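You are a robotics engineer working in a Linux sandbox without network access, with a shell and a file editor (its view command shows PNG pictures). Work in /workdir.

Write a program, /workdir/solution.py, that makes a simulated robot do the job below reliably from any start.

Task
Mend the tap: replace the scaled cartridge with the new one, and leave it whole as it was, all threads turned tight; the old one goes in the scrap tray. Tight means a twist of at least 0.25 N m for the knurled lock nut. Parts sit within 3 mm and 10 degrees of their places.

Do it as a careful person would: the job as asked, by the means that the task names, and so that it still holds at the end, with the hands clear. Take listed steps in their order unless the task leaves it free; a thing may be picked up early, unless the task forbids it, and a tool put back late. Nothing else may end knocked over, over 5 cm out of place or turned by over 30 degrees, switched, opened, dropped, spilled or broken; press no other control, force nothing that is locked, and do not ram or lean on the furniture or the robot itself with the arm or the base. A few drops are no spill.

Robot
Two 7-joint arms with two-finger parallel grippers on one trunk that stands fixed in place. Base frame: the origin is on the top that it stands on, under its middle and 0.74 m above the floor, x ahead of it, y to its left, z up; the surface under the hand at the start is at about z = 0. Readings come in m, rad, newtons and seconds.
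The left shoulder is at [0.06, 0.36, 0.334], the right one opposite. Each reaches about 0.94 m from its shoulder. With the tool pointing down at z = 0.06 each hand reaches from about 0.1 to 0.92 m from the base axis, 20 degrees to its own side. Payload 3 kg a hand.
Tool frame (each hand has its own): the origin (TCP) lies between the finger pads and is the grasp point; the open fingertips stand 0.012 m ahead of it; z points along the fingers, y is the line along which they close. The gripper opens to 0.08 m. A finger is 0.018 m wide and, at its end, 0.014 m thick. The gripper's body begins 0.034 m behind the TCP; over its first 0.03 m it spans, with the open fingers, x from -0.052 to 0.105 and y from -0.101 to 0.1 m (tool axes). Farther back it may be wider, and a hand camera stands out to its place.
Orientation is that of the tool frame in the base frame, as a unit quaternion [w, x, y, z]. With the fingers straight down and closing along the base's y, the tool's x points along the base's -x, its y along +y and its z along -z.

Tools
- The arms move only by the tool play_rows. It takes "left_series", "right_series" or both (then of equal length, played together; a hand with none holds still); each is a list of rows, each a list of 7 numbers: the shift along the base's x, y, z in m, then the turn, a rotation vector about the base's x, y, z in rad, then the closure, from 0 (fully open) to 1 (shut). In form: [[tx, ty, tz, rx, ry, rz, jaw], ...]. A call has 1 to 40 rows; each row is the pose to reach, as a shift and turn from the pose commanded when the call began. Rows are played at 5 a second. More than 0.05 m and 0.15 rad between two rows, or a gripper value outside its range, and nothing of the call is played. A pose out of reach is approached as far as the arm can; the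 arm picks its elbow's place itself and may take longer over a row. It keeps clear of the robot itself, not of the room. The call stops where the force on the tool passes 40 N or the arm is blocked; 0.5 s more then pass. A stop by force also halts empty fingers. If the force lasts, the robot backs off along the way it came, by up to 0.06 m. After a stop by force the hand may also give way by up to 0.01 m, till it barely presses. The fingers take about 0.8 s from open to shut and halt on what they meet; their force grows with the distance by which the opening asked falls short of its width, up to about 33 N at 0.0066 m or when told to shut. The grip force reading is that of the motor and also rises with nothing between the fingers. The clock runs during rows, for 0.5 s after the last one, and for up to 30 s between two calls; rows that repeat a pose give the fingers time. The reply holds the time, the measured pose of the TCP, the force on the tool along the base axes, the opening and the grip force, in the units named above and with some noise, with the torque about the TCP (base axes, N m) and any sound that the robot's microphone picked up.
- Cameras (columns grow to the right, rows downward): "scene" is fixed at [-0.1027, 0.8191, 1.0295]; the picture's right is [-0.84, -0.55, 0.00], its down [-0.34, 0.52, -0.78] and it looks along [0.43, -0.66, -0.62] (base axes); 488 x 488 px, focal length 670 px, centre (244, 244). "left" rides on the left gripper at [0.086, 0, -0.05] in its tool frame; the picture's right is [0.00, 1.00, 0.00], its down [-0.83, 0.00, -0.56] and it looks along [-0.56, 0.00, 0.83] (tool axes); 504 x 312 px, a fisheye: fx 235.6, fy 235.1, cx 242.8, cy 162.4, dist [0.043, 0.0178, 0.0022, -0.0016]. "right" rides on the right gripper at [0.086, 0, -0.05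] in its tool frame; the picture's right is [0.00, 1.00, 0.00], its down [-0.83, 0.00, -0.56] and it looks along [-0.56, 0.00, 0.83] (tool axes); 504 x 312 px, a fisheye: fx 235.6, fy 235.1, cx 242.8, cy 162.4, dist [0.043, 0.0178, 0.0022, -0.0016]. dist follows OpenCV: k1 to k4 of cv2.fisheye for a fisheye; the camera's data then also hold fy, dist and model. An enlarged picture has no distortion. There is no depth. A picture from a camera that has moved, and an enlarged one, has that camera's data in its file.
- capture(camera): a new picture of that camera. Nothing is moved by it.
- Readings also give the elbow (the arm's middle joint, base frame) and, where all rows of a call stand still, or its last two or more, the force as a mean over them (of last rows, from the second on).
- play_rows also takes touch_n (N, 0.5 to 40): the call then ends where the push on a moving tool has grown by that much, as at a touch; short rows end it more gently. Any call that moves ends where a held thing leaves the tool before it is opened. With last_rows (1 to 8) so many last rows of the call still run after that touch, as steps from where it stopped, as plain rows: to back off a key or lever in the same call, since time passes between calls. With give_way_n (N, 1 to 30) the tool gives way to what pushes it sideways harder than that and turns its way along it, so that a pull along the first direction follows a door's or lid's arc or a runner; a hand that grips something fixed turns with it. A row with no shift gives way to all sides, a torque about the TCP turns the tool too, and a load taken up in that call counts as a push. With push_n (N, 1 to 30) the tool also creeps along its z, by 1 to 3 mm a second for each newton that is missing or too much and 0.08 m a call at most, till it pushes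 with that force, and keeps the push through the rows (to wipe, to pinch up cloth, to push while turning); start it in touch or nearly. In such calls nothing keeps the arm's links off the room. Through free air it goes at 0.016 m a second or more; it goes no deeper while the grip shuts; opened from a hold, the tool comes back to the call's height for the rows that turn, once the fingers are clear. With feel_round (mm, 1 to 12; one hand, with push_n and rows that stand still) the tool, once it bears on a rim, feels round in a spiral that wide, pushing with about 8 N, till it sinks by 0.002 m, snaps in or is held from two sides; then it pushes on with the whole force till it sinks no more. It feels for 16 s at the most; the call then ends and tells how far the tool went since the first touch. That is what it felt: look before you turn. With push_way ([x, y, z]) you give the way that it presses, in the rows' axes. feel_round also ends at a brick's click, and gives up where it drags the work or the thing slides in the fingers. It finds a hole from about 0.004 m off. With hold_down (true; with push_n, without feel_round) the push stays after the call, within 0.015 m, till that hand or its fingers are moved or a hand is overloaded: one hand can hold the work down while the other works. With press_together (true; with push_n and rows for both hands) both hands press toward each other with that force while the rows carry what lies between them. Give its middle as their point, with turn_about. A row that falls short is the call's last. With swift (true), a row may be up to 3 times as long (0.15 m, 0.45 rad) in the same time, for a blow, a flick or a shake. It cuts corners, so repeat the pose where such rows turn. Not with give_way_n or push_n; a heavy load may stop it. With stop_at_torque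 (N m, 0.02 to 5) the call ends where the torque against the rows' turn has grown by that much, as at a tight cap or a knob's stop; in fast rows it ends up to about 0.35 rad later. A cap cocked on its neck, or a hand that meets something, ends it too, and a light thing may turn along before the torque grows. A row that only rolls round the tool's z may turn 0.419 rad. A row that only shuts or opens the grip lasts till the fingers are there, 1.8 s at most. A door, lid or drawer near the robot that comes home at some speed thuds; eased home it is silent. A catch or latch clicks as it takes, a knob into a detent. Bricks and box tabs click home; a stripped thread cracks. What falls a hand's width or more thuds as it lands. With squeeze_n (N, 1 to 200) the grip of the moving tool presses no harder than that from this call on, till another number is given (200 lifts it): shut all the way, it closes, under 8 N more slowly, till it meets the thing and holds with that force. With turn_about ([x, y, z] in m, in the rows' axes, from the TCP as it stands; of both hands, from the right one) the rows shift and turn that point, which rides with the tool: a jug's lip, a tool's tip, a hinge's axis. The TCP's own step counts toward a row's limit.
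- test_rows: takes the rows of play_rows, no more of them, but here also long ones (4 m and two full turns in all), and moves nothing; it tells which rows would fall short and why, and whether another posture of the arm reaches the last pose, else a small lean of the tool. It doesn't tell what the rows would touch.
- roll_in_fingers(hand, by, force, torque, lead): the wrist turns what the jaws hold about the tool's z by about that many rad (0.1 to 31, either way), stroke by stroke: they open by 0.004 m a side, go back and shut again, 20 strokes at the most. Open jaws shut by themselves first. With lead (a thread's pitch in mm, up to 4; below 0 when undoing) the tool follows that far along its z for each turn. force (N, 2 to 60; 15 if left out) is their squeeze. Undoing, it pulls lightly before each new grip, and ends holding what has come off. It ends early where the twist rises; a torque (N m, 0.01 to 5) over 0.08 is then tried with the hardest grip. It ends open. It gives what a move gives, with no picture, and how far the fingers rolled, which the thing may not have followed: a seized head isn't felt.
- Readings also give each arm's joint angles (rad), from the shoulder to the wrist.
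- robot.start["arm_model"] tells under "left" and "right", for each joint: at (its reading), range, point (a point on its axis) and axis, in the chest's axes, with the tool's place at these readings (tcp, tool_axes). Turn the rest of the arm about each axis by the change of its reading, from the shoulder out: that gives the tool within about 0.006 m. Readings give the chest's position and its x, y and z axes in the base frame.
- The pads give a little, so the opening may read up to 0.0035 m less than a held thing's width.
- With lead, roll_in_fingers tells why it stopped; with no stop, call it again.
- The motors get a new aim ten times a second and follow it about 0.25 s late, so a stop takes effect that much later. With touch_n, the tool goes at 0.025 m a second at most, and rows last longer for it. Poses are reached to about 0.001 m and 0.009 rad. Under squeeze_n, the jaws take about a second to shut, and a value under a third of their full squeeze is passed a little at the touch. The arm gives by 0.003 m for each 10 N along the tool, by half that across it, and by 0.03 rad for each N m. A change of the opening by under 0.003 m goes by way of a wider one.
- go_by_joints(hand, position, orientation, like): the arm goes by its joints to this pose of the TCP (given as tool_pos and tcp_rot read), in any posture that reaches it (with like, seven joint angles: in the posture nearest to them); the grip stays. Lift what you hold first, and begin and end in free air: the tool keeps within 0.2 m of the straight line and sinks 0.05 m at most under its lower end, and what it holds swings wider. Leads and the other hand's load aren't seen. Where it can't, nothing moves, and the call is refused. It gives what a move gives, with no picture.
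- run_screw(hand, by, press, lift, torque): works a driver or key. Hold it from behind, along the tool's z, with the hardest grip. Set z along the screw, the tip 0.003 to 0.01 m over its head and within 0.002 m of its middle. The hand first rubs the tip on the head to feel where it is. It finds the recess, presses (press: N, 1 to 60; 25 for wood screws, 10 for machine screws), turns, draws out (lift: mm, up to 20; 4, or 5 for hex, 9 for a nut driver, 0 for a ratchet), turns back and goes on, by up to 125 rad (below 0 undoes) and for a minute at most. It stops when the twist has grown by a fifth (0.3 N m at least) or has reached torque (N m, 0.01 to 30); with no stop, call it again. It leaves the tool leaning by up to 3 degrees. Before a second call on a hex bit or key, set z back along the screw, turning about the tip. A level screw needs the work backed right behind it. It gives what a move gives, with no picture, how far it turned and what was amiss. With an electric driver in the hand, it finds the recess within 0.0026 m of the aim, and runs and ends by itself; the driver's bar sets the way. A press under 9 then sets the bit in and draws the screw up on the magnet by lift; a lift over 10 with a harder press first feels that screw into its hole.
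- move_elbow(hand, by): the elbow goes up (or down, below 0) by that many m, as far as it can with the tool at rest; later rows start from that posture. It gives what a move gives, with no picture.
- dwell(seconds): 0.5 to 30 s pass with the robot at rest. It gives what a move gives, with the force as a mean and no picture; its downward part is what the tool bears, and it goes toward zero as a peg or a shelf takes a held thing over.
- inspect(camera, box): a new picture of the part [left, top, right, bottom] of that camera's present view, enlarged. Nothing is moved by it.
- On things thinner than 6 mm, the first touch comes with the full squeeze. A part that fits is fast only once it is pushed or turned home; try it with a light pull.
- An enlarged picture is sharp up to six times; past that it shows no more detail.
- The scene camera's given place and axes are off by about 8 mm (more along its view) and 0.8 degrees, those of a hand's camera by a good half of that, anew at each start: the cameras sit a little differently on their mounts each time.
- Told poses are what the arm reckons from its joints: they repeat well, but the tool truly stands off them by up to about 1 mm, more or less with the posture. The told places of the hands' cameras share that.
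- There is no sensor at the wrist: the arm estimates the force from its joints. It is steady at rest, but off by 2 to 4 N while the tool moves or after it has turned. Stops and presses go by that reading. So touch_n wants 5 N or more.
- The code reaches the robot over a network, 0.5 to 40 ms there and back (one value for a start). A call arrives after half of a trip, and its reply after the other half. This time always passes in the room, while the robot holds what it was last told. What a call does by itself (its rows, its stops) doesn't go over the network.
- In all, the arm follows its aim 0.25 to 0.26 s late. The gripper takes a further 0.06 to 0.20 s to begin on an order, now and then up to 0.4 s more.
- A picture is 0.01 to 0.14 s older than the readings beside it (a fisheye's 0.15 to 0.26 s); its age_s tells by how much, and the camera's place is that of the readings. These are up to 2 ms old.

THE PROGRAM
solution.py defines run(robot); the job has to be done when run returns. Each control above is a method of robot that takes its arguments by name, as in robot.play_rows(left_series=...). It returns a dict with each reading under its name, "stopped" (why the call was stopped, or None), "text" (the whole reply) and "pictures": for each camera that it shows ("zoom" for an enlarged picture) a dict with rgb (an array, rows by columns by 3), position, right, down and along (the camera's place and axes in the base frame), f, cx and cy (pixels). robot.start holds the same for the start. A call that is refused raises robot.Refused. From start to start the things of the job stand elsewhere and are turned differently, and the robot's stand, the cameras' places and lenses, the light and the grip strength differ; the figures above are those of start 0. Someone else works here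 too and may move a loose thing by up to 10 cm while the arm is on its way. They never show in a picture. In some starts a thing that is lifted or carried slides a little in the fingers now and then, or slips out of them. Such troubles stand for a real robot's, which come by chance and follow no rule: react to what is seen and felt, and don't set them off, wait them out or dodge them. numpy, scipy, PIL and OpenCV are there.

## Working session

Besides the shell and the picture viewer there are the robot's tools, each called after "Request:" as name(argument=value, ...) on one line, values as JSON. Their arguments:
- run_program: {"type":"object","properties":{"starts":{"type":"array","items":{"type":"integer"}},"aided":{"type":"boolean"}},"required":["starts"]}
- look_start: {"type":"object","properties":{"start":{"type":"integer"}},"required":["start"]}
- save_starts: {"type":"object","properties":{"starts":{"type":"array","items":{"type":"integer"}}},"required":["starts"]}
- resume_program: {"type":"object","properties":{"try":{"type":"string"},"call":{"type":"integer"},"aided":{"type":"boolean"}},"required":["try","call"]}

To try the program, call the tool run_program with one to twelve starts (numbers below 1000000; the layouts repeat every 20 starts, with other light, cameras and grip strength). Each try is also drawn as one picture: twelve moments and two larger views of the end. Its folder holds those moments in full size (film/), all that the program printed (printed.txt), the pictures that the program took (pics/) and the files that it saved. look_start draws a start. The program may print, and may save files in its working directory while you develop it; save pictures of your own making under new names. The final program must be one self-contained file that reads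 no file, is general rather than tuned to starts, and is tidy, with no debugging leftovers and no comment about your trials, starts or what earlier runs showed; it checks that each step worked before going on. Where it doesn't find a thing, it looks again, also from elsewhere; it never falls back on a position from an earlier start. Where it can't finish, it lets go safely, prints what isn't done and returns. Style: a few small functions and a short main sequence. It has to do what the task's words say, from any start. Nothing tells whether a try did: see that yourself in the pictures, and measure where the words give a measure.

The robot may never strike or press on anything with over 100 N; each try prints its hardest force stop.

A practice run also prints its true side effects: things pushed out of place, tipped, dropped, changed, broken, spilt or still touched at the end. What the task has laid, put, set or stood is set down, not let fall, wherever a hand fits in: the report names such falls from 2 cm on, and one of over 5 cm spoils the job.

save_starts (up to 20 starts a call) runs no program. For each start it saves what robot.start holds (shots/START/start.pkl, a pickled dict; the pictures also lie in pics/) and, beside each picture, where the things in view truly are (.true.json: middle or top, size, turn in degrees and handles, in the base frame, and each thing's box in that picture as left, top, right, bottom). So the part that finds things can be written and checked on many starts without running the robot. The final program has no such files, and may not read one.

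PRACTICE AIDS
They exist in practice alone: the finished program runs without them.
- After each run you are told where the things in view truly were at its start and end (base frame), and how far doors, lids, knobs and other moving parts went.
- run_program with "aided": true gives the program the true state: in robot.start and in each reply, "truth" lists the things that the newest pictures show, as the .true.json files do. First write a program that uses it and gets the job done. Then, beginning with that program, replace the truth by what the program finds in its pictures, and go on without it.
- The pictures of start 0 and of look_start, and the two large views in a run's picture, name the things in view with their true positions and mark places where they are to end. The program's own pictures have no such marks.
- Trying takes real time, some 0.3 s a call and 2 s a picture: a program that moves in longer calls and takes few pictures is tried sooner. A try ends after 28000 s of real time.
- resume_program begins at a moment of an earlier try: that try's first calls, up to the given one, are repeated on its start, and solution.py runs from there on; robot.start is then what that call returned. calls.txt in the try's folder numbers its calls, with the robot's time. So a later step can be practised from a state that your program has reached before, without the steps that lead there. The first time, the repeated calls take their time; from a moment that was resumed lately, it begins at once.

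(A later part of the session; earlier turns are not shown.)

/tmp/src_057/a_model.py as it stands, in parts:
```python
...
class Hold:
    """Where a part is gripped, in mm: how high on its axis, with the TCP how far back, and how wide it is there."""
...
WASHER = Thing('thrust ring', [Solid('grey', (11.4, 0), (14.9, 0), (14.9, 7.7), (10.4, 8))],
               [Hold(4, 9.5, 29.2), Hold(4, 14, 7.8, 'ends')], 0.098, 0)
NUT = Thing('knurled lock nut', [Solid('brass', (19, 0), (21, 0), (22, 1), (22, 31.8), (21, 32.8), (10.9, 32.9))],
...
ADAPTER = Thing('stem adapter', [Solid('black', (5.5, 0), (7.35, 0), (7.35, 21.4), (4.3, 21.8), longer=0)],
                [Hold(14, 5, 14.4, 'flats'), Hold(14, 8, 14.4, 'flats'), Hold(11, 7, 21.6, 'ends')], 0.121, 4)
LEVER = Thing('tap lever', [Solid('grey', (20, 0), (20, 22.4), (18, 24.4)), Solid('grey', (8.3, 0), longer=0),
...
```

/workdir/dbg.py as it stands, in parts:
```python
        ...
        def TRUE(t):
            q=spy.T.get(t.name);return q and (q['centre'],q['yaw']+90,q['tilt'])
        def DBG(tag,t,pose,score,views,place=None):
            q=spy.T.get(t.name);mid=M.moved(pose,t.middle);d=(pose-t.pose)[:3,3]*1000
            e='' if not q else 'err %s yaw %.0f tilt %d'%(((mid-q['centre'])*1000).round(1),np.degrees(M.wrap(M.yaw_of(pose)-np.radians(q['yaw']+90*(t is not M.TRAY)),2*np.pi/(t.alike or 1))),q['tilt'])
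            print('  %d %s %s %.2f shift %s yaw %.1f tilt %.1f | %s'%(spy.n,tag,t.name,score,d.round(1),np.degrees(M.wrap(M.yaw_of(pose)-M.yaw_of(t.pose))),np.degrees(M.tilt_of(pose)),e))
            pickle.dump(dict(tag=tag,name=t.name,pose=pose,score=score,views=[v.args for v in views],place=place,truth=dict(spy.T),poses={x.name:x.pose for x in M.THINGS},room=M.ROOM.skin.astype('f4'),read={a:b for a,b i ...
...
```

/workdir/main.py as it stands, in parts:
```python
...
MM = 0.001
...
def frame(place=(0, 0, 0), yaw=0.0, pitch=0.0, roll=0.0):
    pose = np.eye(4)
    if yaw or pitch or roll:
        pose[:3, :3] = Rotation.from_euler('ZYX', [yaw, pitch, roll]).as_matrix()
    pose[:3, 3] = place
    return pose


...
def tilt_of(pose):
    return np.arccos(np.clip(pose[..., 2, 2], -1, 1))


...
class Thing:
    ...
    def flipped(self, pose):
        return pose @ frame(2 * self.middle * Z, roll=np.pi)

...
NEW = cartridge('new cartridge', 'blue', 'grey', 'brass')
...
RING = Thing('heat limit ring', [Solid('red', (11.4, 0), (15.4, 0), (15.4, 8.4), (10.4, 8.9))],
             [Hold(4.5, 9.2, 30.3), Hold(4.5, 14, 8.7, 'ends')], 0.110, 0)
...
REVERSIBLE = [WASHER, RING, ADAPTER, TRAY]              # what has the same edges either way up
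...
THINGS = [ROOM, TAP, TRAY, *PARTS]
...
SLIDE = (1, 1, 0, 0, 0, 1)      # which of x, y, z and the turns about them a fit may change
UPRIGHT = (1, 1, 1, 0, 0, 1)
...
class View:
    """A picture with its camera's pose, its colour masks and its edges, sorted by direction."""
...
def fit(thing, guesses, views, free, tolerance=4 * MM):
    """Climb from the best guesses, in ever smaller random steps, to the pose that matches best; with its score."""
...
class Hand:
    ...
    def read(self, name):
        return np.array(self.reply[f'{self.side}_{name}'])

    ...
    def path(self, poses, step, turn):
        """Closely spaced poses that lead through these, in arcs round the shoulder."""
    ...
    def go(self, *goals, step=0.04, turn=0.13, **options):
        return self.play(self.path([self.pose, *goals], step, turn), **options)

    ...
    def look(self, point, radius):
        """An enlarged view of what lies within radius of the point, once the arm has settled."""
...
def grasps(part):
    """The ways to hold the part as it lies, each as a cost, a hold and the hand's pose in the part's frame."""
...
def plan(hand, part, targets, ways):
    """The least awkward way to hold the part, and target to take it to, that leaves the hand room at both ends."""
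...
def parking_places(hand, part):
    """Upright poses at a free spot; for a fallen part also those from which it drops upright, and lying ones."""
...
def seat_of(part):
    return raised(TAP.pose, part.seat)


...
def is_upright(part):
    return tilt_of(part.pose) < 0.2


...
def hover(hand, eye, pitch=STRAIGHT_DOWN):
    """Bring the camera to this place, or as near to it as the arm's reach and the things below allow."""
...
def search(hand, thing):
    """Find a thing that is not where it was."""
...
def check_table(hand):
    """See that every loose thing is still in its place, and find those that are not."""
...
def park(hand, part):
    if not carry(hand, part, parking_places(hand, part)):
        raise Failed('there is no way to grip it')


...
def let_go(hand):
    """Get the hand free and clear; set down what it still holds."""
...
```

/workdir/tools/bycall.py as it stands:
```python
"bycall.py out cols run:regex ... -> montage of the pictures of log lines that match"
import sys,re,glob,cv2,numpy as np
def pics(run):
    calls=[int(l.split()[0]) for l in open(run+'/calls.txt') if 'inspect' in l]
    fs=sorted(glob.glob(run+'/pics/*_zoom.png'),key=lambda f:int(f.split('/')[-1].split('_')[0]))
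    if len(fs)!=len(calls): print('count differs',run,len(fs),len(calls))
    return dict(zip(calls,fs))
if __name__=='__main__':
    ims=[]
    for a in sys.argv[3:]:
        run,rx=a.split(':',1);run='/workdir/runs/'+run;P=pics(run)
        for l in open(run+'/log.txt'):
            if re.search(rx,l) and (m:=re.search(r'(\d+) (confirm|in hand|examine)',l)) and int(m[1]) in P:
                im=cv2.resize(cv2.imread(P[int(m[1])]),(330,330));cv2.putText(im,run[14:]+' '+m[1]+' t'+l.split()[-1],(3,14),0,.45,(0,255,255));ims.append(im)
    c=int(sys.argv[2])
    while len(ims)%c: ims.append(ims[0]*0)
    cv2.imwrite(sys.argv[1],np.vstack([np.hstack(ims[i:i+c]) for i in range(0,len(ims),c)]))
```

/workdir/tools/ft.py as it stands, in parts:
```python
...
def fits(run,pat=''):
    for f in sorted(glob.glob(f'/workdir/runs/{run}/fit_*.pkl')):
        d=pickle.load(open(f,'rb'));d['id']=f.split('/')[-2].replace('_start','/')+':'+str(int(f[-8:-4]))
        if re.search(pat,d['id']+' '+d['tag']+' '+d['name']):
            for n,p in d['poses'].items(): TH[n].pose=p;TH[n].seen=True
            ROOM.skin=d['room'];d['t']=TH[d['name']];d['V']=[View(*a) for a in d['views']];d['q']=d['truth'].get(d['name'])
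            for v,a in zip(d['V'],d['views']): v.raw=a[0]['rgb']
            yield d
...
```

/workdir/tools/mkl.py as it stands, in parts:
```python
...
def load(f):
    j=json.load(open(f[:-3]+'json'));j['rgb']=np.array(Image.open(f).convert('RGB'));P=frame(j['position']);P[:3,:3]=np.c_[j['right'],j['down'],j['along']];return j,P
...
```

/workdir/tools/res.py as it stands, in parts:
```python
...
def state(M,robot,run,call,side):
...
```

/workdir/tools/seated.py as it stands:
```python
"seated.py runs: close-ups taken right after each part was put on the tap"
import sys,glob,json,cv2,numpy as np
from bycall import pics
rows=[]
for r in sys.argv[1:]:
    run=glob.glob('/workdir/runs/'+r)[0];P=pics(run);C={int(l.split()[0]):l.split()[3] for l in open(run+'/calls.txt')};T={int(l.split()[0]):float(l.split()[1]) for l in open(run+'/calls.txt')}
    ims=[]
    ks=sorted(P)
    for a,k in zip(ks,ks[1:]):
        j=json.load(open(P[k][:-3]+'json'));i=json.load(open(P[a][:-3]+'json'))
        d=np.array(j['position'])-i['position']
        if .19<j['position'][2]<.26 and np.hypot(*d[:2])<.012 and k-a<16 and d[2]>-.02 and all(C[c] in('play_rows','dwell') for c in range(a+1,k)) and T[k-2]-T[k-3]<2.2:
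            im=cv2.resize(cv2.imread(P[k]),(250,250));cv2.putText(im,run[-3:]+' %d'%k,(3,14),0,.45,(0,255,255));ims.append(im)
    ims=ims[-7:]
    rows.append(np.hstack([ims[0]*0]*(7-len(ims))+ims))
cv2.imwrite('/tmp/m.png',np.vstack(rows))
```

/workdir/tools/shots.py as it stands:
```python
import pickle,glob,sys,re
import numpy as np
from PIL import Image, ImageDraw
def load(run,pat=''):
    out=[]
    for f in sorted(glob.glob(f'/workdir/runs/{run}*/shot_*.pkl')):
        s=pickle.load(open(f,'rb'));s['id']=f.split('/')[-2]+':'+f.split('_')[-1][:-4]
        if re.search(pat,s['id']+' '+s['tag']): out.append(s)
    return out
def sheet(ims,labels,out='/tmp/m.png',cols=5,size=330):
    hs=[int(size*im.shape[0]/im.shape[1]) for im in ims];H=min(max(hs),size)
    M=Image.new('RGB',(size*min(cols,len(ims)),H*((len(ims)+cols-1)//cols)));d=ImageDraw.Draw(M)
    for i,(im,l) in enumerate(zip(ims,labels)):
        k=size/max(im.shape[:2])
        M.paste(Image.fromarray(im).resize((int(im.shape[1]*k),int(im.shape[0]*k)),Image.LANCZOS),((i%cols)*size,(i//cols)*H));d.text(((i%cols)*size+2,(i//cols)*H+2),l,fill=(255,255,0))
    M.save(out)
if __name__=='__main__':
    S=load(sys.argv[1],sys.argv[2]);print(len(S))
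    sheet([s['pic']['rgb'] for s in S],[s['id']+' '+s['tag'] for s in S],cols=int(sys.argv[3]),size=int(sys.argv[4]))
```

View /tmp/m.png

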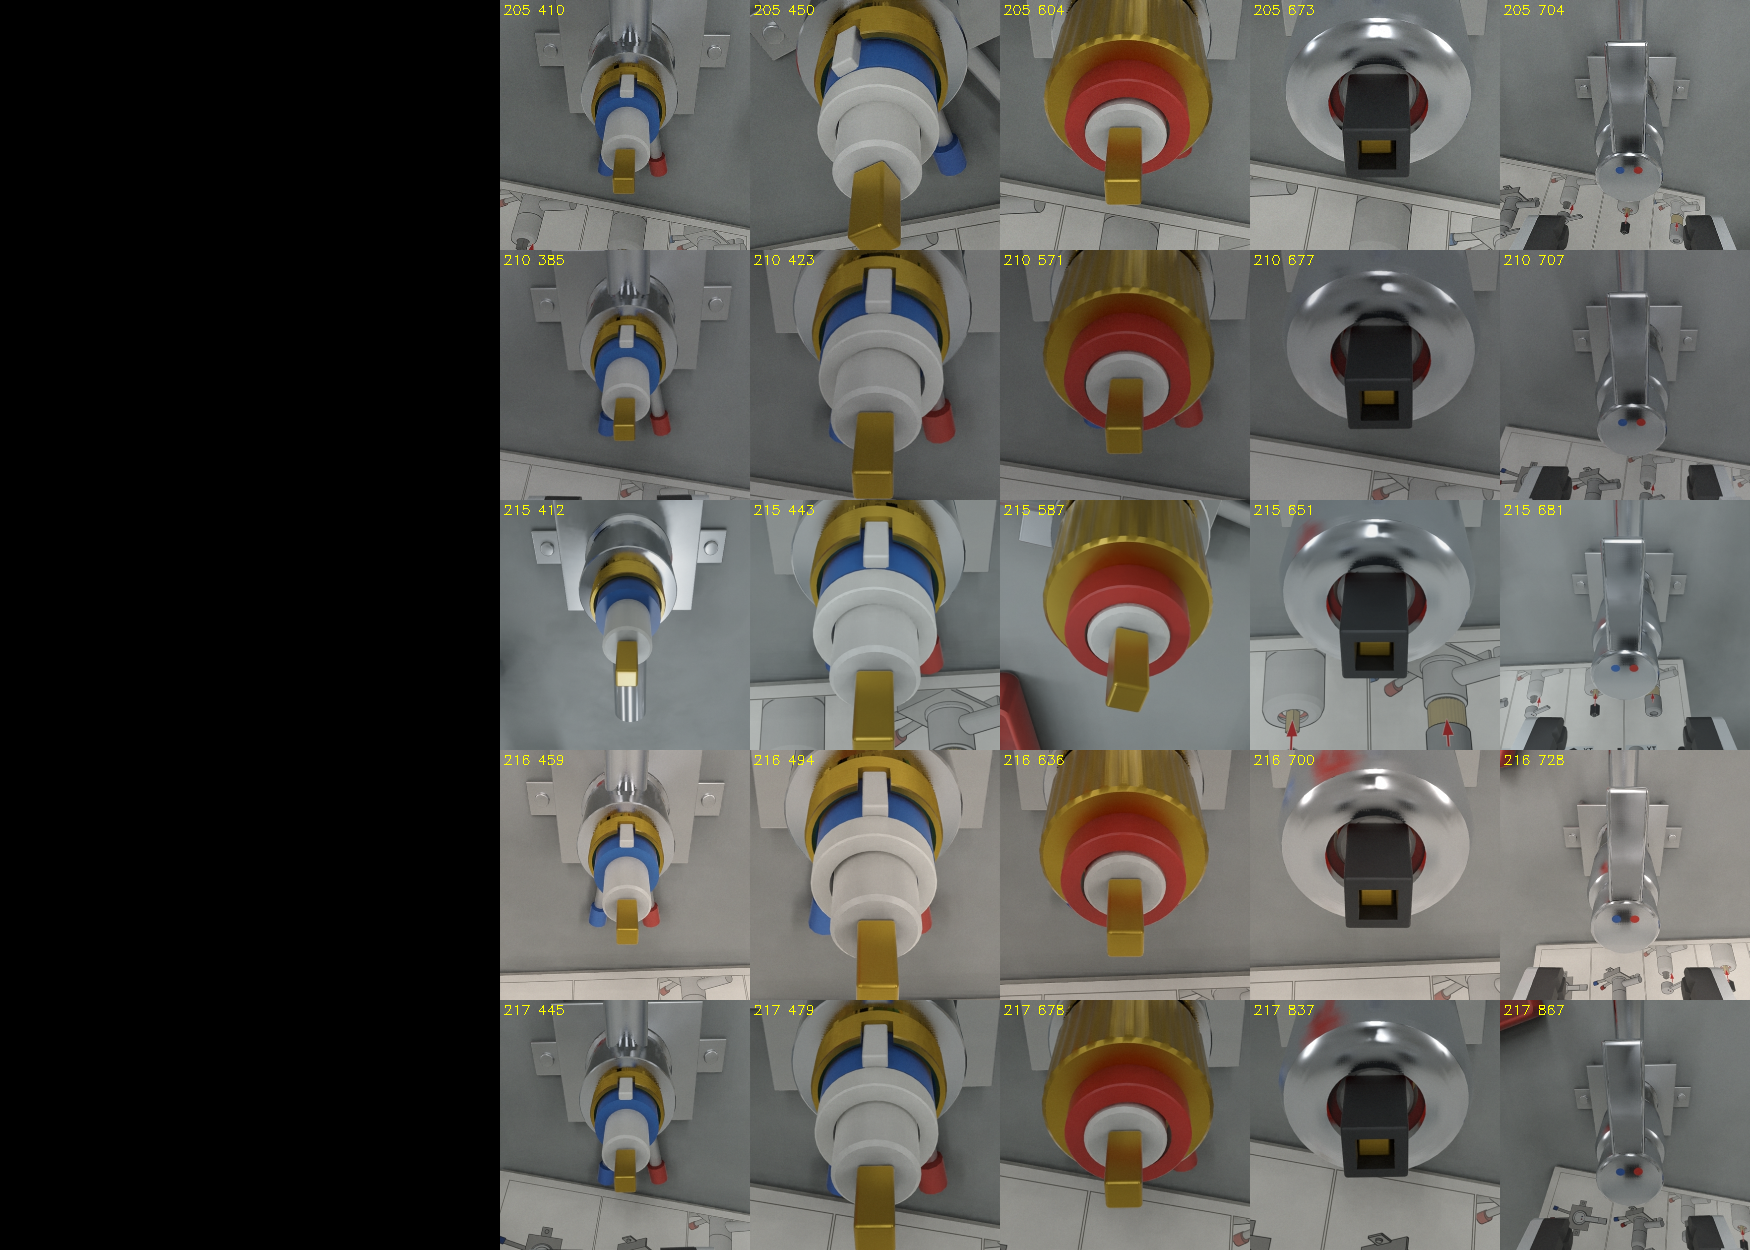

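```bash
cd /workdir; cat tools/simfall.py; sed -n 1,30p tools/sim.py
```

```text
"offline planning for fallen parts"
import sys;sys.path.insert(0,'/workdir/tools')
from ft import *
L=pickle.load(open('/workdir/tools/layouts.pkl','rb'));base=ROOM.skin.copy()
class R: start={'pictures':{'left':0,'right':0}}
Hand.can_reach=lambda s,*way:True;Hand.pose=frame((.3,0,.4))
rng=np.random.default_rng(1);import collections;S=collections.defaultdict(list)
def lie(p,kind,spot):
    q=frame(spot,rng.uniform(0,6.3))@frame(roll=np.pi/2*kind)@frame(yaw=0.18*(kind==1) if p is LEVER else 0 if p is ADAPTER else rng.uniform(-3,0))
    return raised(q,-moved(q,p.skin)[:,2].min())
for k in map(int,sys.argv[1:]):
    (tap,tray,new),cl=L[k];set_tap(frame(np.round(tap[:3,3]*40)/40));TRAY.pose,NEW.pose=tray,new;ROOM.skin=np.vstack([base,cl])
    hand=min([Hand(R,s) for s in('left','right')],key=awkwardness)
    for p in STACK[::-1]: p.pose=parking_places(hand,p)[0]
    OLD.pose=tray_places(hand)[0]
    for p in (NEW,*STACK):
        home=p.pose[:3,3]
        for kind in (1,1,2):
            if kind==2 and p is NEW: continue
            while True:
                p.pose=lie(p,kind,home+np.r_[rng.normal(0,.03,2),0])
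                if distance_across(obstacles(p),moved(p.pose,p.skin)).min()>.004: break
            t0=time.time();res='';p0=p.pose
            for _ in range(4):
                c=plan(hand,p,parking_places(hand,p),grasps(p))
                if not c: res+='X';break
                t=tilt_of(c[2]);res+=('u' if t<.1 else 't' if t<1.2 else 's' if t<2 else 'd')+('e' if c[0].on=='ends' else '');p.pose=c[2]
                if t<1.2: break
            S[p.name,kind].append('%s%.0f'%(res,time.time()-t0));p.pose=p0
            if res=='X' and os.environ.get('V'): print(k,hand.side,p.name,kind,p.place.round(2),'axis',p.pose[:3,2].round(2),'reach %.2f'%hand.reach(p.place),'free %.3f'%distance_across(obstacles(p),moved(p.pose,p.skin)).min(),'to',places[0][:2,3].round(2),flush=True)
        p.pose=seat_of(p)
for k,v in S.items(): print(k,' '.join(v))
"offline planning over layouts"
import sys;sys.path.insert(0,'/workdir/tools')
from ft import *
L=pickle.load(open('/workdir/tools/layouts.pkl','rb'));base=ROOM.skin.copy()
class R: start={'pictures':{'left':0,'right':0}}
Hand.can_reach=lambda s,*way:True;Hand.pose=frame((.3,0,.4))
ims=[]
for k in sorted(L):
    if len(sys.argv)>1 and str(k) not in sys.argv[1:]:continue
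    (tap,tray,new),cl=L[k];set_tap(frame(np.round(tap[:3,3]*40)/40));TRAY.pose,NEW.pose=tray,new;ROOM.skin=np.vstack([base,cl])
    if k==15: NEW.pose=frame((.2295,-.1216,0),np.radians(73))
    if k==6: NEW.pose=frame((.0826,.0383,0),np.radians(66))
    hand=min([Hand(R,s) for s in('left','right')],key=awkwardness);t0=time.time();out=[]
    def do(part,targets):
        c=plan(hand,part,targets,grasps(part))
        if not c: out.append(part.name+' NONE');part.pose=targets[0];return
        h,g,t=c
        if tilt_of(g)>.01 or h is not part.holds[0] or abs(moved(inv(g),h.height*MM*Z)[0])>MM or (plan.info[0]<3.2*MM and part not in REVERSIBLE): out.append('%s h%d lean %.0f aside %.0f room %.1f'%(part.name[:6],h.height,np.degrees(tilt_of(g)),moved(inv(g),h.height*MM*Z)[0]/MM,plan.info[0]/MM))
        yaws.append('%.0f>%.0f'%(np.degrees(yaw_of(part.pose@g)),np.degrees(yaw_of(t@g))));part.pose=t
    yaws=[]
    for p in STACK[::-1]: do(p,parking_places(hand,p))
    do(OLD,tray_places(hand))
    im=np.zeros((240,400,3),np.uint8)
    for t in THINGS:
        for p in moved(t.pose,t.skin): cv2.circle(im,(int(200+p[1]*360),int(p[0]*360)),0,(120,120,120) if t is ROOM else (255,255,0) if t in STACK else (255,80,80))
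    cv2.putText(im,'%d %s'%(k,hand.side),(2,12),0,.45,(0,255,0));ims.append(im)
    for p in (NEW,*STACK): do(p,turned(seat_of(p),p.alike or 12))
    print(k,hand.side,'%.0fs'%(time.time()-t0),out,' '.join(yaws).replace('-0','0').replace('0>0','.'),flush=True)
ims+=[ims[0]*0]*(-len(ims)%4)
cv2.imwrite('/tmp/m.png',np.vstack([np.hstack(ims[i:i+4]) for i in range(0,len(ims),4)])[...,::-1])
```

```bash
cd /workdir && sed 's/for p in (NEW,\*STACK):/for p in (WASHER,RING,ADAPTER):/; s/for kind in (1,1,2)/for kind in (1,2)/' tools/simfall.py > tools/simflip.py && timeout 550 python tools/simflip.py 1 7 12 16
```

```text
('thrust ring', 1) t0 t0 t0 t0
('thrust ring', 2) dddd2 dddd2 dddd2 dddd2
('heat limit ring', 1) t0 t0 t0 t0
('heat limit ring', 2) st1 st1 st1 dst2
('stem adapter', 1) st1 t0 t0 t0
('stem adapter', 2) dddd1 dddd1 dddd1 dddd1
```

```bash
cd /workdir && cat tools/ft.py | head -20; cat > tools/flipscore.py <<'E'
import sys;sys.path.insert(0,'/workdir/tools')
from ft import *
import re
for lg in sum([sorted(glob.glob(f'/workdir/runs/{a}*/log.txt')) for a in sys.argv[1:]],[]):
    for c,n,sc,tl in re.findall(r'(\d+) examine (thrust ring|heat limit ring|stem adapter) (\S+) .*\| .* tilt (\d+)',open(lg).read()):
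        f=lg[:-7]+'fit_%04d.pkl'%int(c)
        if not os.path.exists(f) or tl not in('0','180') or float(sc)<.25: continue
        d=pickle.load(open(f,'rb'));t=[x for x in THINGS if x.name==n][0];q=d['truth'][n]
        if q['centre'][2]>.02: continue
        V=[View(*a) for a in d['views']];p=frame((*q['centre'][:2],0),np.radians(q['yaw']))
        s=[fit(t,w,V,fr,2*MM)[1] for fr in(SLIDE,UPRIGHT) for w in(p,t.flipped(p))]
        print(lg[14:-8],c,n,tl,np.round(s,2),'ratio %.2f %.2f'%(s[1]/s[0],s[3]/s[2]),flush=True)
E
timeout 500 python tools/flipscore.py 025 026 027 029 03 04 056
```

```text
import sys,os,time,pickle,glob,re;sys.path.insert(0,'/workdir/tools');sys.path.insert(0,'/workdir')
os.system('cd /workdir && cat src/*.py > main.py')
from shots import sheet
from main import *
import main
main.DBG=lambda *a:None
np.set_printoptions(suppress=True,linewidth=200,precision=1)
TH={t.name:t for t in THINGS}
def fits(run,pat=''):
    for f in sorted(glob.glob(f'/workdir/runs/{run}/fit_*.pkl')):
        d=pickle.load(open(f,'rb'));d['id']=f.split('/')[-2].replace('_start','/')+':'+str(int(f[-8:-4]))
        if re.search(pat,d['id']+' '+d['tag']+' '+d['name']):
            for n,p in d['poses'].items(): TH[n].pose=p;TH[n].seen=True
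            ROOM.skin=d['room'];d['t']=TH[d['name']];d['V']=[View(*a) for a in d['views']];d['q']=d['truth'].get(d['name'])
            for v,a in zip(d['V'],d['views']): v.raw=a[0]['rgb']
            yield d
def draw(v,t,pose,im=None,col=(0,255,0)):
    im=v.raw.copy() if im is None else im;eye=moved(inv(pose),v.pose[:3,3])[None]
    for so in t.solids:
        for p,d,vis in so.outline(eye):
025_start15 459 thrust ring 180 [0.4 0.3 0.5 0.3] ratio 0.81 0.75
025_start16 568 thrust ring 180 [0.5 0.3 0.5 0.3] ratio 0.74 0.74
025_start8 179 stem adapter 0 [0.4 0.3 0.4 0.3] ratio 0.60 0.64
025_start8 352 thrust ring 0 [0.6 0.3 0.6 0.3] ratio 0.55 0.56
027_start34 392 thrust ring 0 [0.3 0.2 0.3 0.2] ratio 0.55 0.54
027_start52 307 thrust ring 0 [0.5 0.3 0.5 0.3] ratio 0.59 0.59
027_start55 598 stem adapter 0 [0.4 0.3 0.5 0.3] ratio 0.68 0.69
042_start100 613 stem adapter 0 [0.4 0.2 0.4 0.3] ratio 0.64 0.74
042_start104 418 thrust ring 0 [0.4 0.2 0.4 0.2] ratio 0.53 0.57
042_start104 427 thrust ring 0 [0.5 0.2 0.5 0.3] ratio 0.53 0.59
042_start55 626 stem adapter 0 [0.4 0.3 0.4 0.3] ratio 0.68 0.69
042_start55 645 stem adapter 0 [0.5 0.3 0.5 0.3] ratio 0.68 0.68
042_start55 664 stem adapter 0 [0.5 0.3 0.5 0.3] ratio 0.67 0.68
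042_start55 683 stem adapter 0 [0.5 0.3 0.5 0.3] ratio 0.68 0.70
042_start55 702 stem adapter 0 [0.5 0.3 0.5 0.3] ratio 0.68 0.69
044_start55 26 stem adapter 0 [0.5 0.3 0.5 0.3] ratio 0.69 0.70
044_start55 54 stem adapter 0 [0.5 0.3 0.5 0.3] ratio 0.68 0.69
045_start111 447 thrust ring 0 [0.4 0.3 0.4 0.3] ratio 0.62 0.60
045_start114 655 stem adapter 0 [0.4 0.3 0.5 0.3] ratio 0.72 0.66
046_start118 153 stem adapter 0 [0.4 0.3 0.5 0.3] ratio 0.78 0.70
046_start118 456 thrust ring 0 [0.5 0.3 0.5 0.3] ratio 0.58 0.62
046_start119 428 thrust ring 0 [0.5 0.3 0.6 0.3] ratio 0.65 0.56
056_start120 571 heat limit ring 0 [0.5 0.3 0.5 0.3] ratio 0.62 0.61
056_start122 552 heat limit ring 0 [0.3 0.2 0.3 0.2] ratio 0.55 0.55
056_start122 561 heat limit ring 0 [0.4 0.2 0.4 0.3] ratio 0.54 0.60
056_start201 437 thrust ring 0 [0.4 0.2 0.4 0.2] ratio 0.58 0.59
056_start201 446 thrust ring 0 [0.5 0.3 0.5 0.3] ratio 0.56 0.58
056_start209 442 thrust ring 0 [0.6 0.3 0.6 0.3] ratio 0.51 0.56
```

```bash
cd /workdir && python - <<'E'
def sub(f,a,b):
    p='/workdir/src/'+f;s=open(p).read();assert s.count(a)==1,(f,a,s.count(a));open(p,'w').write(s.replace(a,b))
sub('a_model.py',"[Hold(4, 9.5, 29.2), Hold(4, 14, 7.8, 'ends')]","[Hold(4, 9.5, 29.2), Hold(3.5, 9.2, 29.2), Hold(4, 14, 7.8, 'ends')]")
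sub('a_model.py',"Hold(14, 8, 14.4, 'flats'), Hold(11, 7, 21.6, 'ends')], 0.121, 4)","Hold(14, 8, 14.4, 'flats'), Hold(11, 7, 21.6, 'ends'),\n                 Hold(10, 9, 14.4, 'flats')], 0.121, 4)")
E
sed -i "s/t=tilt_of(c\[2\]);/t=tilt_of(c[2]);os.environ.get('V') and print(p.name,kind,c[0],'lean %.0f > %.0f, aside %.0f, target %.0f'%(*np.degrees([tilt_of(p.pose@c[1]),tilt_of(c[2]@c[1])]),moved(inv(c[1]),c[0].height*MM*Z)[0]\/MM,np.degrees(t)));/" tools/simflip.py; V=1 timeout 550 python tools/simflip.py 1 7; grep -n "STEP" runs/056_start201/log.txt | sed -n 7,10p
```

```text
thrust ring 1 Hold(height=4, back=9.5, width=29.2, on='round') lean 12 > 51, aside 0, target 49
thrust ring 2 Hold(height=3.5, back=9.2, width=29.2, on='round') lean 30 > 50, aside -7, target 100
thrust ring 2 Hold(height=4, back=9.5, width=29.2, on='round') lean 10 > 41, aside 0, target 49
heat limit ring 1 Hold(height=4.5, back=9.2, width=30.3, on='round') lean 11 > 32, aside 0, target 48
heat limit ring 2 Hold(height=4.5, back=9.2, width=30.3, on='round') lean 50 > 30, aside 7, target 100
heat limit ring 2 Hold(height=4.5, back=9.2, width=30.3, on='round') lean 10 > 42, aside 0, target 48
stem adapter 1 Hold(height=14, back=8, width=14.4, on='flats') lean 0 > 0, aside 0, target 90
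stem adapter 1 Hold(height=14, back=8, width=14.4, on='flats') lean 10 > 59, aside 4, target 22
stem adapter 2 Hold(height=14, back=8, width=14.4, on='flats') lean 0 > 0, aside 0, target 180
stem adapter 2 Hold(height=10, back=9, width=14.4, on='flats') lean 30 > 50, aside 4, target 100
stem adapter 2 Hold(height=10, back=9, width=14.4, on='flats') lean 20 > 58, aside 4, target 22
thrust ring 1 Hold(height=4, back=9.5, width=29.2, on='round') lean 10 > 31, aside -0, target 49
thrust ring 2 Hold(height=3.5, back=9.2, width=29.2, on='round') lean 30 > 50, aside -7, target 100
thrust ring 2 Hold(height=4, back=9.5, width=29.2, on='round') lean 10 > 41, aside 0, target 49
heat limit ring 1 Hold(height=4.5, back=9.2, width=30.3, on='round') lean 7 > 42, aside 0, target 48
heat limit ring 2 Hold(height=4.5, back=9.2, width=30.3, on='round') lean 50 > 30, aside 7, target 100
heat limit ring 2 Hold(height=4.5, back=9.2, width=30.3, on='round') lean 10 > 42, aside 0, target 48
stem adapter 1 Hold(height=14, back=8, width=14.4, on='flats') lean 20 > 48, aside -4, target 22
stem adapter 2 Hold(height=10, back=9, width=14.4, on='flats') lean 30 > 50, aside 7, target 100
stem adapter 2 Hold(height=14, back=8, width=14.4, on='flats') lean 0 > 10, aside 0, target 90
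stem adapter 2 Hold(height=14, back=8, width=14.4, on='flats') lean 10 > 59, aside 4, target 22
('thrust ring', 1) t1 t1
('thrust ring', 2) st2 st2
('heat limit ring', 1) t0 t0
('heat limit ring', 2) st1 st1
('stem adapter', 1) st1 t0
('stem adapter', 2) dst1 sst1
72:STEP scrap scaled cartridge 316 450.7
87:STEP put_on new cartridge 356 496.2
103:STEP put_on thrust ring 397 543.4
117:STEP put_on thrust ring 415 562.5
```

```bash
cd /workdir && cat src/*.py > main.py; cat > tools/sol_flip.py <<'E'
import sys; sys.path.insert(0,'/workdir'); sys.path.insert(0,'/workdir/tools')
import dbg,res,numpy as np
def exp(M,robot):
    hand=res.state(M,robot,'056_start201',397,'right')
    M.NEW.pose=M.seat_of(M.NEW);M.check_table(hand)
    virtual={};pin=M.pose_in
    def pose_in(views,t,place):
        pose,score=pin(views,t,place)
        if t in M.REVERSIBLE[:3]:
            if M.tilt_of(pose)<.3:
                if (M.TRUE(t)[2]>90)!=virtual.get(t,False): pose=t.flipped(pose)
            elif pose[:3,2]@t.pose[:3,2]<0: pose=t.flipped(pose)
        return pose,score
    M.pose_in=pose_in
    def close(t):
        M.hover(hand,t.place+(0,0,.15));v=hand.look(t.place,t.radius+.01);M.DBG('close',t,t.pose,1,[v])
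    for t in M.REVERSIBLE[:3]:
        close(t)
        for k in (True,False):
            virtual[t]=k;t.pose=t.flipped(t.pose);print('FLIP',t.name,k,robot.n)
            for i in range(5):
                try: M.park(hand,t)
                except M.Failed as e: print('FAILED',e);M.let_go(hand);M.search(hand,t)
                print('NOW',M.TRUE(t))
                if M.is_upright(t): break
            close(t)
def run(robot): dbg.go(robot,exp)
E
cp tools/sol_flip.py solution.py
```

```text
(no output)
```

Request:
resume_program(try="056_start201", call=397, aided=true)

```text
start 201: the program ran to its end; ended at 1675 s after 732 calls; force stops 0; side effects: none; picture: runs/058_start201/film.png
truly, at the start (base frame, m): new cartridge middle [0.449, 0.026, 0.037], turned -134.0 degrees; tap lever middle [0.349, 0.15, 0.14], turned -90.0 degrees; dome cover middle [0.375, 0.15, 0.1], turned -90.0 degrees; scrap top [0.284, -0.076, 0.004], turned 127.0 degrees; leaflet middle [0.622, 0.068, 0.133], turned -96.0 degrees; tool box lid middle [0.664, 0.67, 0.167], turned to -0.0 degrees (shut 0.0, open 105.0); scrap tray middle [0.284, -0.076, 0.015], turned 127.0 degrees
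truly, at the end (base frame, m): new cartridge middle [0.373, 0.15, 0.103], turned -90.0 degrees; heat limit ring middle [0.38, -0.002, 0.005], turned -90.0 degrees; stem adapter middle [0.204, 0.057, 0.011], turned 150.0 degrees; tap lever middle [0.473, -0.281, 0.012], turned -89.0 degrees; knurled lock nut middle [0.379, -0.201, 0.017], turned -87.0 degrees; dome cover middle [0.34, 0.3, 0.026], turned -90.0 degrees; scaled cartridge middle [0.284, -0.079, 0.041], turned -92.0 degrees; scrap top [0.285, -0.078, 0.004], turned 126.0 degrees; scrap tray middle [0.285, -0.078, 0.015], turned 126.0 degrees; leaflet middle [0.622, 0.068, 0.133], turned -96.0 degrees; tool box lid middle [0.664, 0.67, 0.167], turned to -0.0 degrees (shut 0.0, open 105.0)
truly, parts that move: tool box lid turns from 0 (shut) to 105 (open) degrees: -0 at the start, -0 to -0 on the way, -0 at the end
```

```bash
cd /workdir && cp /tmp/solution_057.py solution.py; grep -E "^FLIP|^FAILED|^NOW|^PLAN|Error|Traceback|limit at|heard" runs/058*/log.txt | cut -c1-190
```

```text
FLIP thrust ring True 16
PLAN thrust ring 3.5 round to tilt 100 [ 0.202  0.019  0.016  0.524 -0.524 -0.   ] [ 0.487 -0.436  0.016  0.524  0.868  0.   ] room 6.1 cost 16.36
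NOW ([0.469, -0.444, 0.004], -2.0, 0)
PLAN thrust ring 3.5 round to tilt 100 [ 0.471 -0.445  0.016 -0.175 -0.524  0.   ] [ 0.485 -0.434  0.016  0.873  0.868 -0.   ] room 15.0 cost 16.52
FAILED it is not where it was
NOW ([0.523, -0.405, 0.004], -2.0, 0)
PLAN thrust ring 3.5 round to tilt 100 [ 0.525 -0.405  0.016 -0.    -0.524 -0.   ] [ 0.486 -0.434  0.016  0.785  0.868  0.   ] room 8.9 cost 16.42
NOW ([0.471, -0.447, 0.004], 45.0, 0)
PLAN thrust ring 3.5 round to tilt 100 [ 0.474 -0.447  0.016  0.087 -0.524 -0.   ] [ 0.487 -0.435  0.016  0.611  0.868  0.   ] room 15.0 cost 16.31
NOW ([0.477, -0.441, 0.014], 35.0, 90)
PLAN thrust ring 4 round to tilt 49 [ 0.477 -0.442  0.024  0.605 -0.18   0.002] [ 0.482 -0.44   0.022  0.076  0.546  0.   ] room 15.0 cost 3.85
NOW ([0.477, -0.441, 0.004], -32.0, 180)
FLIP thrust ring False 212
PLAN thrust ring 3.5 round to tilt 100 [ 0.48  -0.441  0.016 -0.175 -0.524 -0.   ] [ 0.487 -0.435  0.016  0.611  0.868  0.   ] room 15.0 cost 16.35
NOW ([0.476, -0.438, 0.014], 33.0, 90)
PLAN thrust ring 4 round to tilt 49 [ 0.476 -0.44   0.024  0.582 -0.168  0.003] [ 0.482 -0.439  0.022  0.589  0.546  0.   ] room 15.0 cost 3.87
NOW ([0.479, -0.442, 0.004], 71.0, 0)
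FLIP heat limit ring True 298
PLAN heat limit ring 4.5 round to tilt 180 [ 0.381 -0.021  0.014  0.001  0.    -0.   ] [0.4   0.    0.014 0.001 0.    0.   ] room 15.0 cost 39.65
NOW ([0.4, -0.001, 0.005], 0.0, 0)
PLAN heat limit ring 4.5 round to tilt 180 [ 0.4   -0.001  0.014 -0.087  0.    -0.   ] [ 0.4    0.     0.014 -0.087  0.    -0.   ] room 15.0 cost 39.65
NOW ([0.401, -0.001, 0.005], 0.0, 0)
PLAN heat limit ring 4.5 round to tilt 180 [ 0.402 -0.001  0.014  0.     0.     0.   ] [ 0.4    0.     0.014 -0.     0.     0.   ] room 15.0 cost 39.65
NOW ([0.399, -0.001, 0.005], 0.0, 0)
PLAN heat limit ring 4.5 round to tilt 180 [ 0.4   -0.001  0.014 -0.087  0.     0.   ] [ 0.4    0.     0.014 -0.087  0.    -0.   ] room 15.0 cost 39.65
NOW ([0.4, -0.001, 0.005], 0.0, 0)
PLAN heat limit ring 4.5 round to tilt 180 [ 0.401 -0.001  0.014 -0.     0.     0.   ] [ 0.4    0.     0.014 -0.     0.    -0.   ] room 15.0 cost 39.65
NOW ([0.4, -0.001, 0.005], 0.0, 0)
FLIP heat limit ring False 459
PLAN heat limit ring 4.5 round to tilt 0 [ 0.401 -0.     0.014  0.087  0.    -0.   ] [0.38  0.    0.014 0.087 0.    0.   ] room 15.0 cost 0.01
NOW ([0.38, -0.002, 0.005], 0.0, 0)
FLIP stem adapter True 490
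PLAN stem adapter 10 flats to tilt 100 [ 0.208  0.098  0.018  3.132 -0.524  0.   ] [ 0.195  0.063  0.018 -0.533  0.868 -0.   ] room 3.2 cost 16.92
NOW ([0.19, 0.065, 0.008], 150.0, 90)
PLAN stem adapter 14 flats to tilt 90 [ 0.188  0.067  0.016 -0.526  0.017  0.023] [ 0.186  0.06   0.015 -0.003  0.001 -0.   ] room 9.0 cost 10.21
NOW ([0.19, 0.059, 0.008], 180.0, 90)
PLAN stem adapter 14 flats to tilt 22 [ 0.189  0.059  0.017 -0.012 -0.334  0.001] [ 0.203  0.058  0.018 -0.535  0.836  0.   ] room 1.9 cost 4.29
NOW ([0.202, 0.058, 0.011], 149.0, 180)
FLIP stem adapter False 593
PLAN stem adapter 10 flats to tilt 100 [ 0.198  0.052  0.018  1.047 -0.524  0.   ] [ 0.195  0.063  0.018 -0.524  0.868 -0.   ] room 3.0 cost 16.88
NOW ([0.191, 0.065, 0.008], 60.0, 90)
PLAN stem adapter 14 flats to tilt 90 [ 0.189  0.067  0.016 -0.517  0.013  0.021] [0.186 0.06  0.015 0.006 0.001 0.   ] room 8.7 cost 10.21
NOW ([0.189, 0.059, 0.008], 90.0, 90)
PLAN stem adapter 14 flats to tilt 90 [ 0.186  0.06   0.016 -0.004  0.033 -0.025] [0.186 0.058 0.015 0.11  0.001 0.   ] room 9.9 cost 10.12
NOW ([0.189, 0.058, 0.008], 96.0, 90)
PLAN stem adapter 14 flats to tilt 22 [ 0.187  0.059  0.017  0.111 -0.36  -0.009] [ 0.203  0.058  0.018 -0.522  0.836  0.   ] room 1.7 cost 4.70
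NOW ([0.204, 0.057, 0.011], 240.0, 0)
```

```bash
cd /workdir; cat > /tmp/t1.py <<'E'
import sys;sys.path.insert(0,'/workdir/tools')
from ft import *
class R: start={'pictures':{'left':0,'right':0}}
Hand.can_reach=lambda s,*way:True;Hand.pose=frame((.3,0,.4));hand=Hand(R,'right')
ims=[]
for d in fits('058*','close'):
    t=d['t'];v=d['V'][0];ims.append(cv2.putText(cv2.resize(v.raw,(330,330)),'tilt %d'%d['q']['tilt'],(3,14),0,.5,(255,255,0)))
    if t is RING and len(ims)==5:
        t.pose=t.flipped(frame((.4,0,0)))
        for spot in [(.4,0),(.48,-.44),(.3,-.3),(.22,.2),(.2,-.2)]:
            main.free_spot=lambda *a:np.r_[spot,0]
            c=plan(hand,t,parking_places(hand,t),grasps(t));print(spot,c and np.degrees(tilt_of(c[2])))
cv2.imwrite('/tmp/m.png',np.vstack([np.hstack(ims[:3]+ims[3:4]),np.hstack(ims[-3:]+ims[4:5])])[...,::-1])
E
python /tmp/t1.py; sed -n '/FLIP heat limit ring True/,/PLAN/p' runs/058*/log.txt | cut -c1-200 | head; sed -i 's/np.round(s,2)/""/' tools/flipscore.py; python tools/flipscore.py 058
```

```text
(0.4, 0) 179.99999914622634
(0.48, -0.44) None
(0.3, -0.3) 179.99999914622634
(0.22, 0.2) 179.99999914622634
(0.2, -0.2) 179.99999914622634
FLIP heat limit ring True 298
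PLAN heat limit ring 4.5 round to tilt 180 [ 0.381 -0.021  0.014  0.001  0.    -0.   ] [0.4   0.    0.014 0.001 0.    0.   ] room 15.0 cost 39.65
058_start201 53 thrust ring 0  ratio 0.63 0.63
058_start201 74 thrust ring 0  ratio 0.65 0.68
058_start201 89 thrust ring 0  ratio 0.62 0.64
058_start201 129 thrust ring 0  ratio 0.65 0.67
058_start201 207 thrust ring 180  ratio 0.76 0.74
058_start201 288 thrust ring 0  ratio 0.67 0.69
058_start201 330 heat limit ring 0  ratio 0.69 0.68
058_start201 362 heat limit ring 0  ratio 0.61 0.61
058_start201 392 heat limit ring 0  ratio 0.66 0.67
058_start201 424 heat limit ring 0  ratio 0.63 0.64
058_start201 456 heat limit ring 0  ratio 0.65 0.68
058_start201 590 stem adapter 180  ratio 0.80 0.79
058_start201 729 stem adapter 0  ratio 0.68 0.67
```

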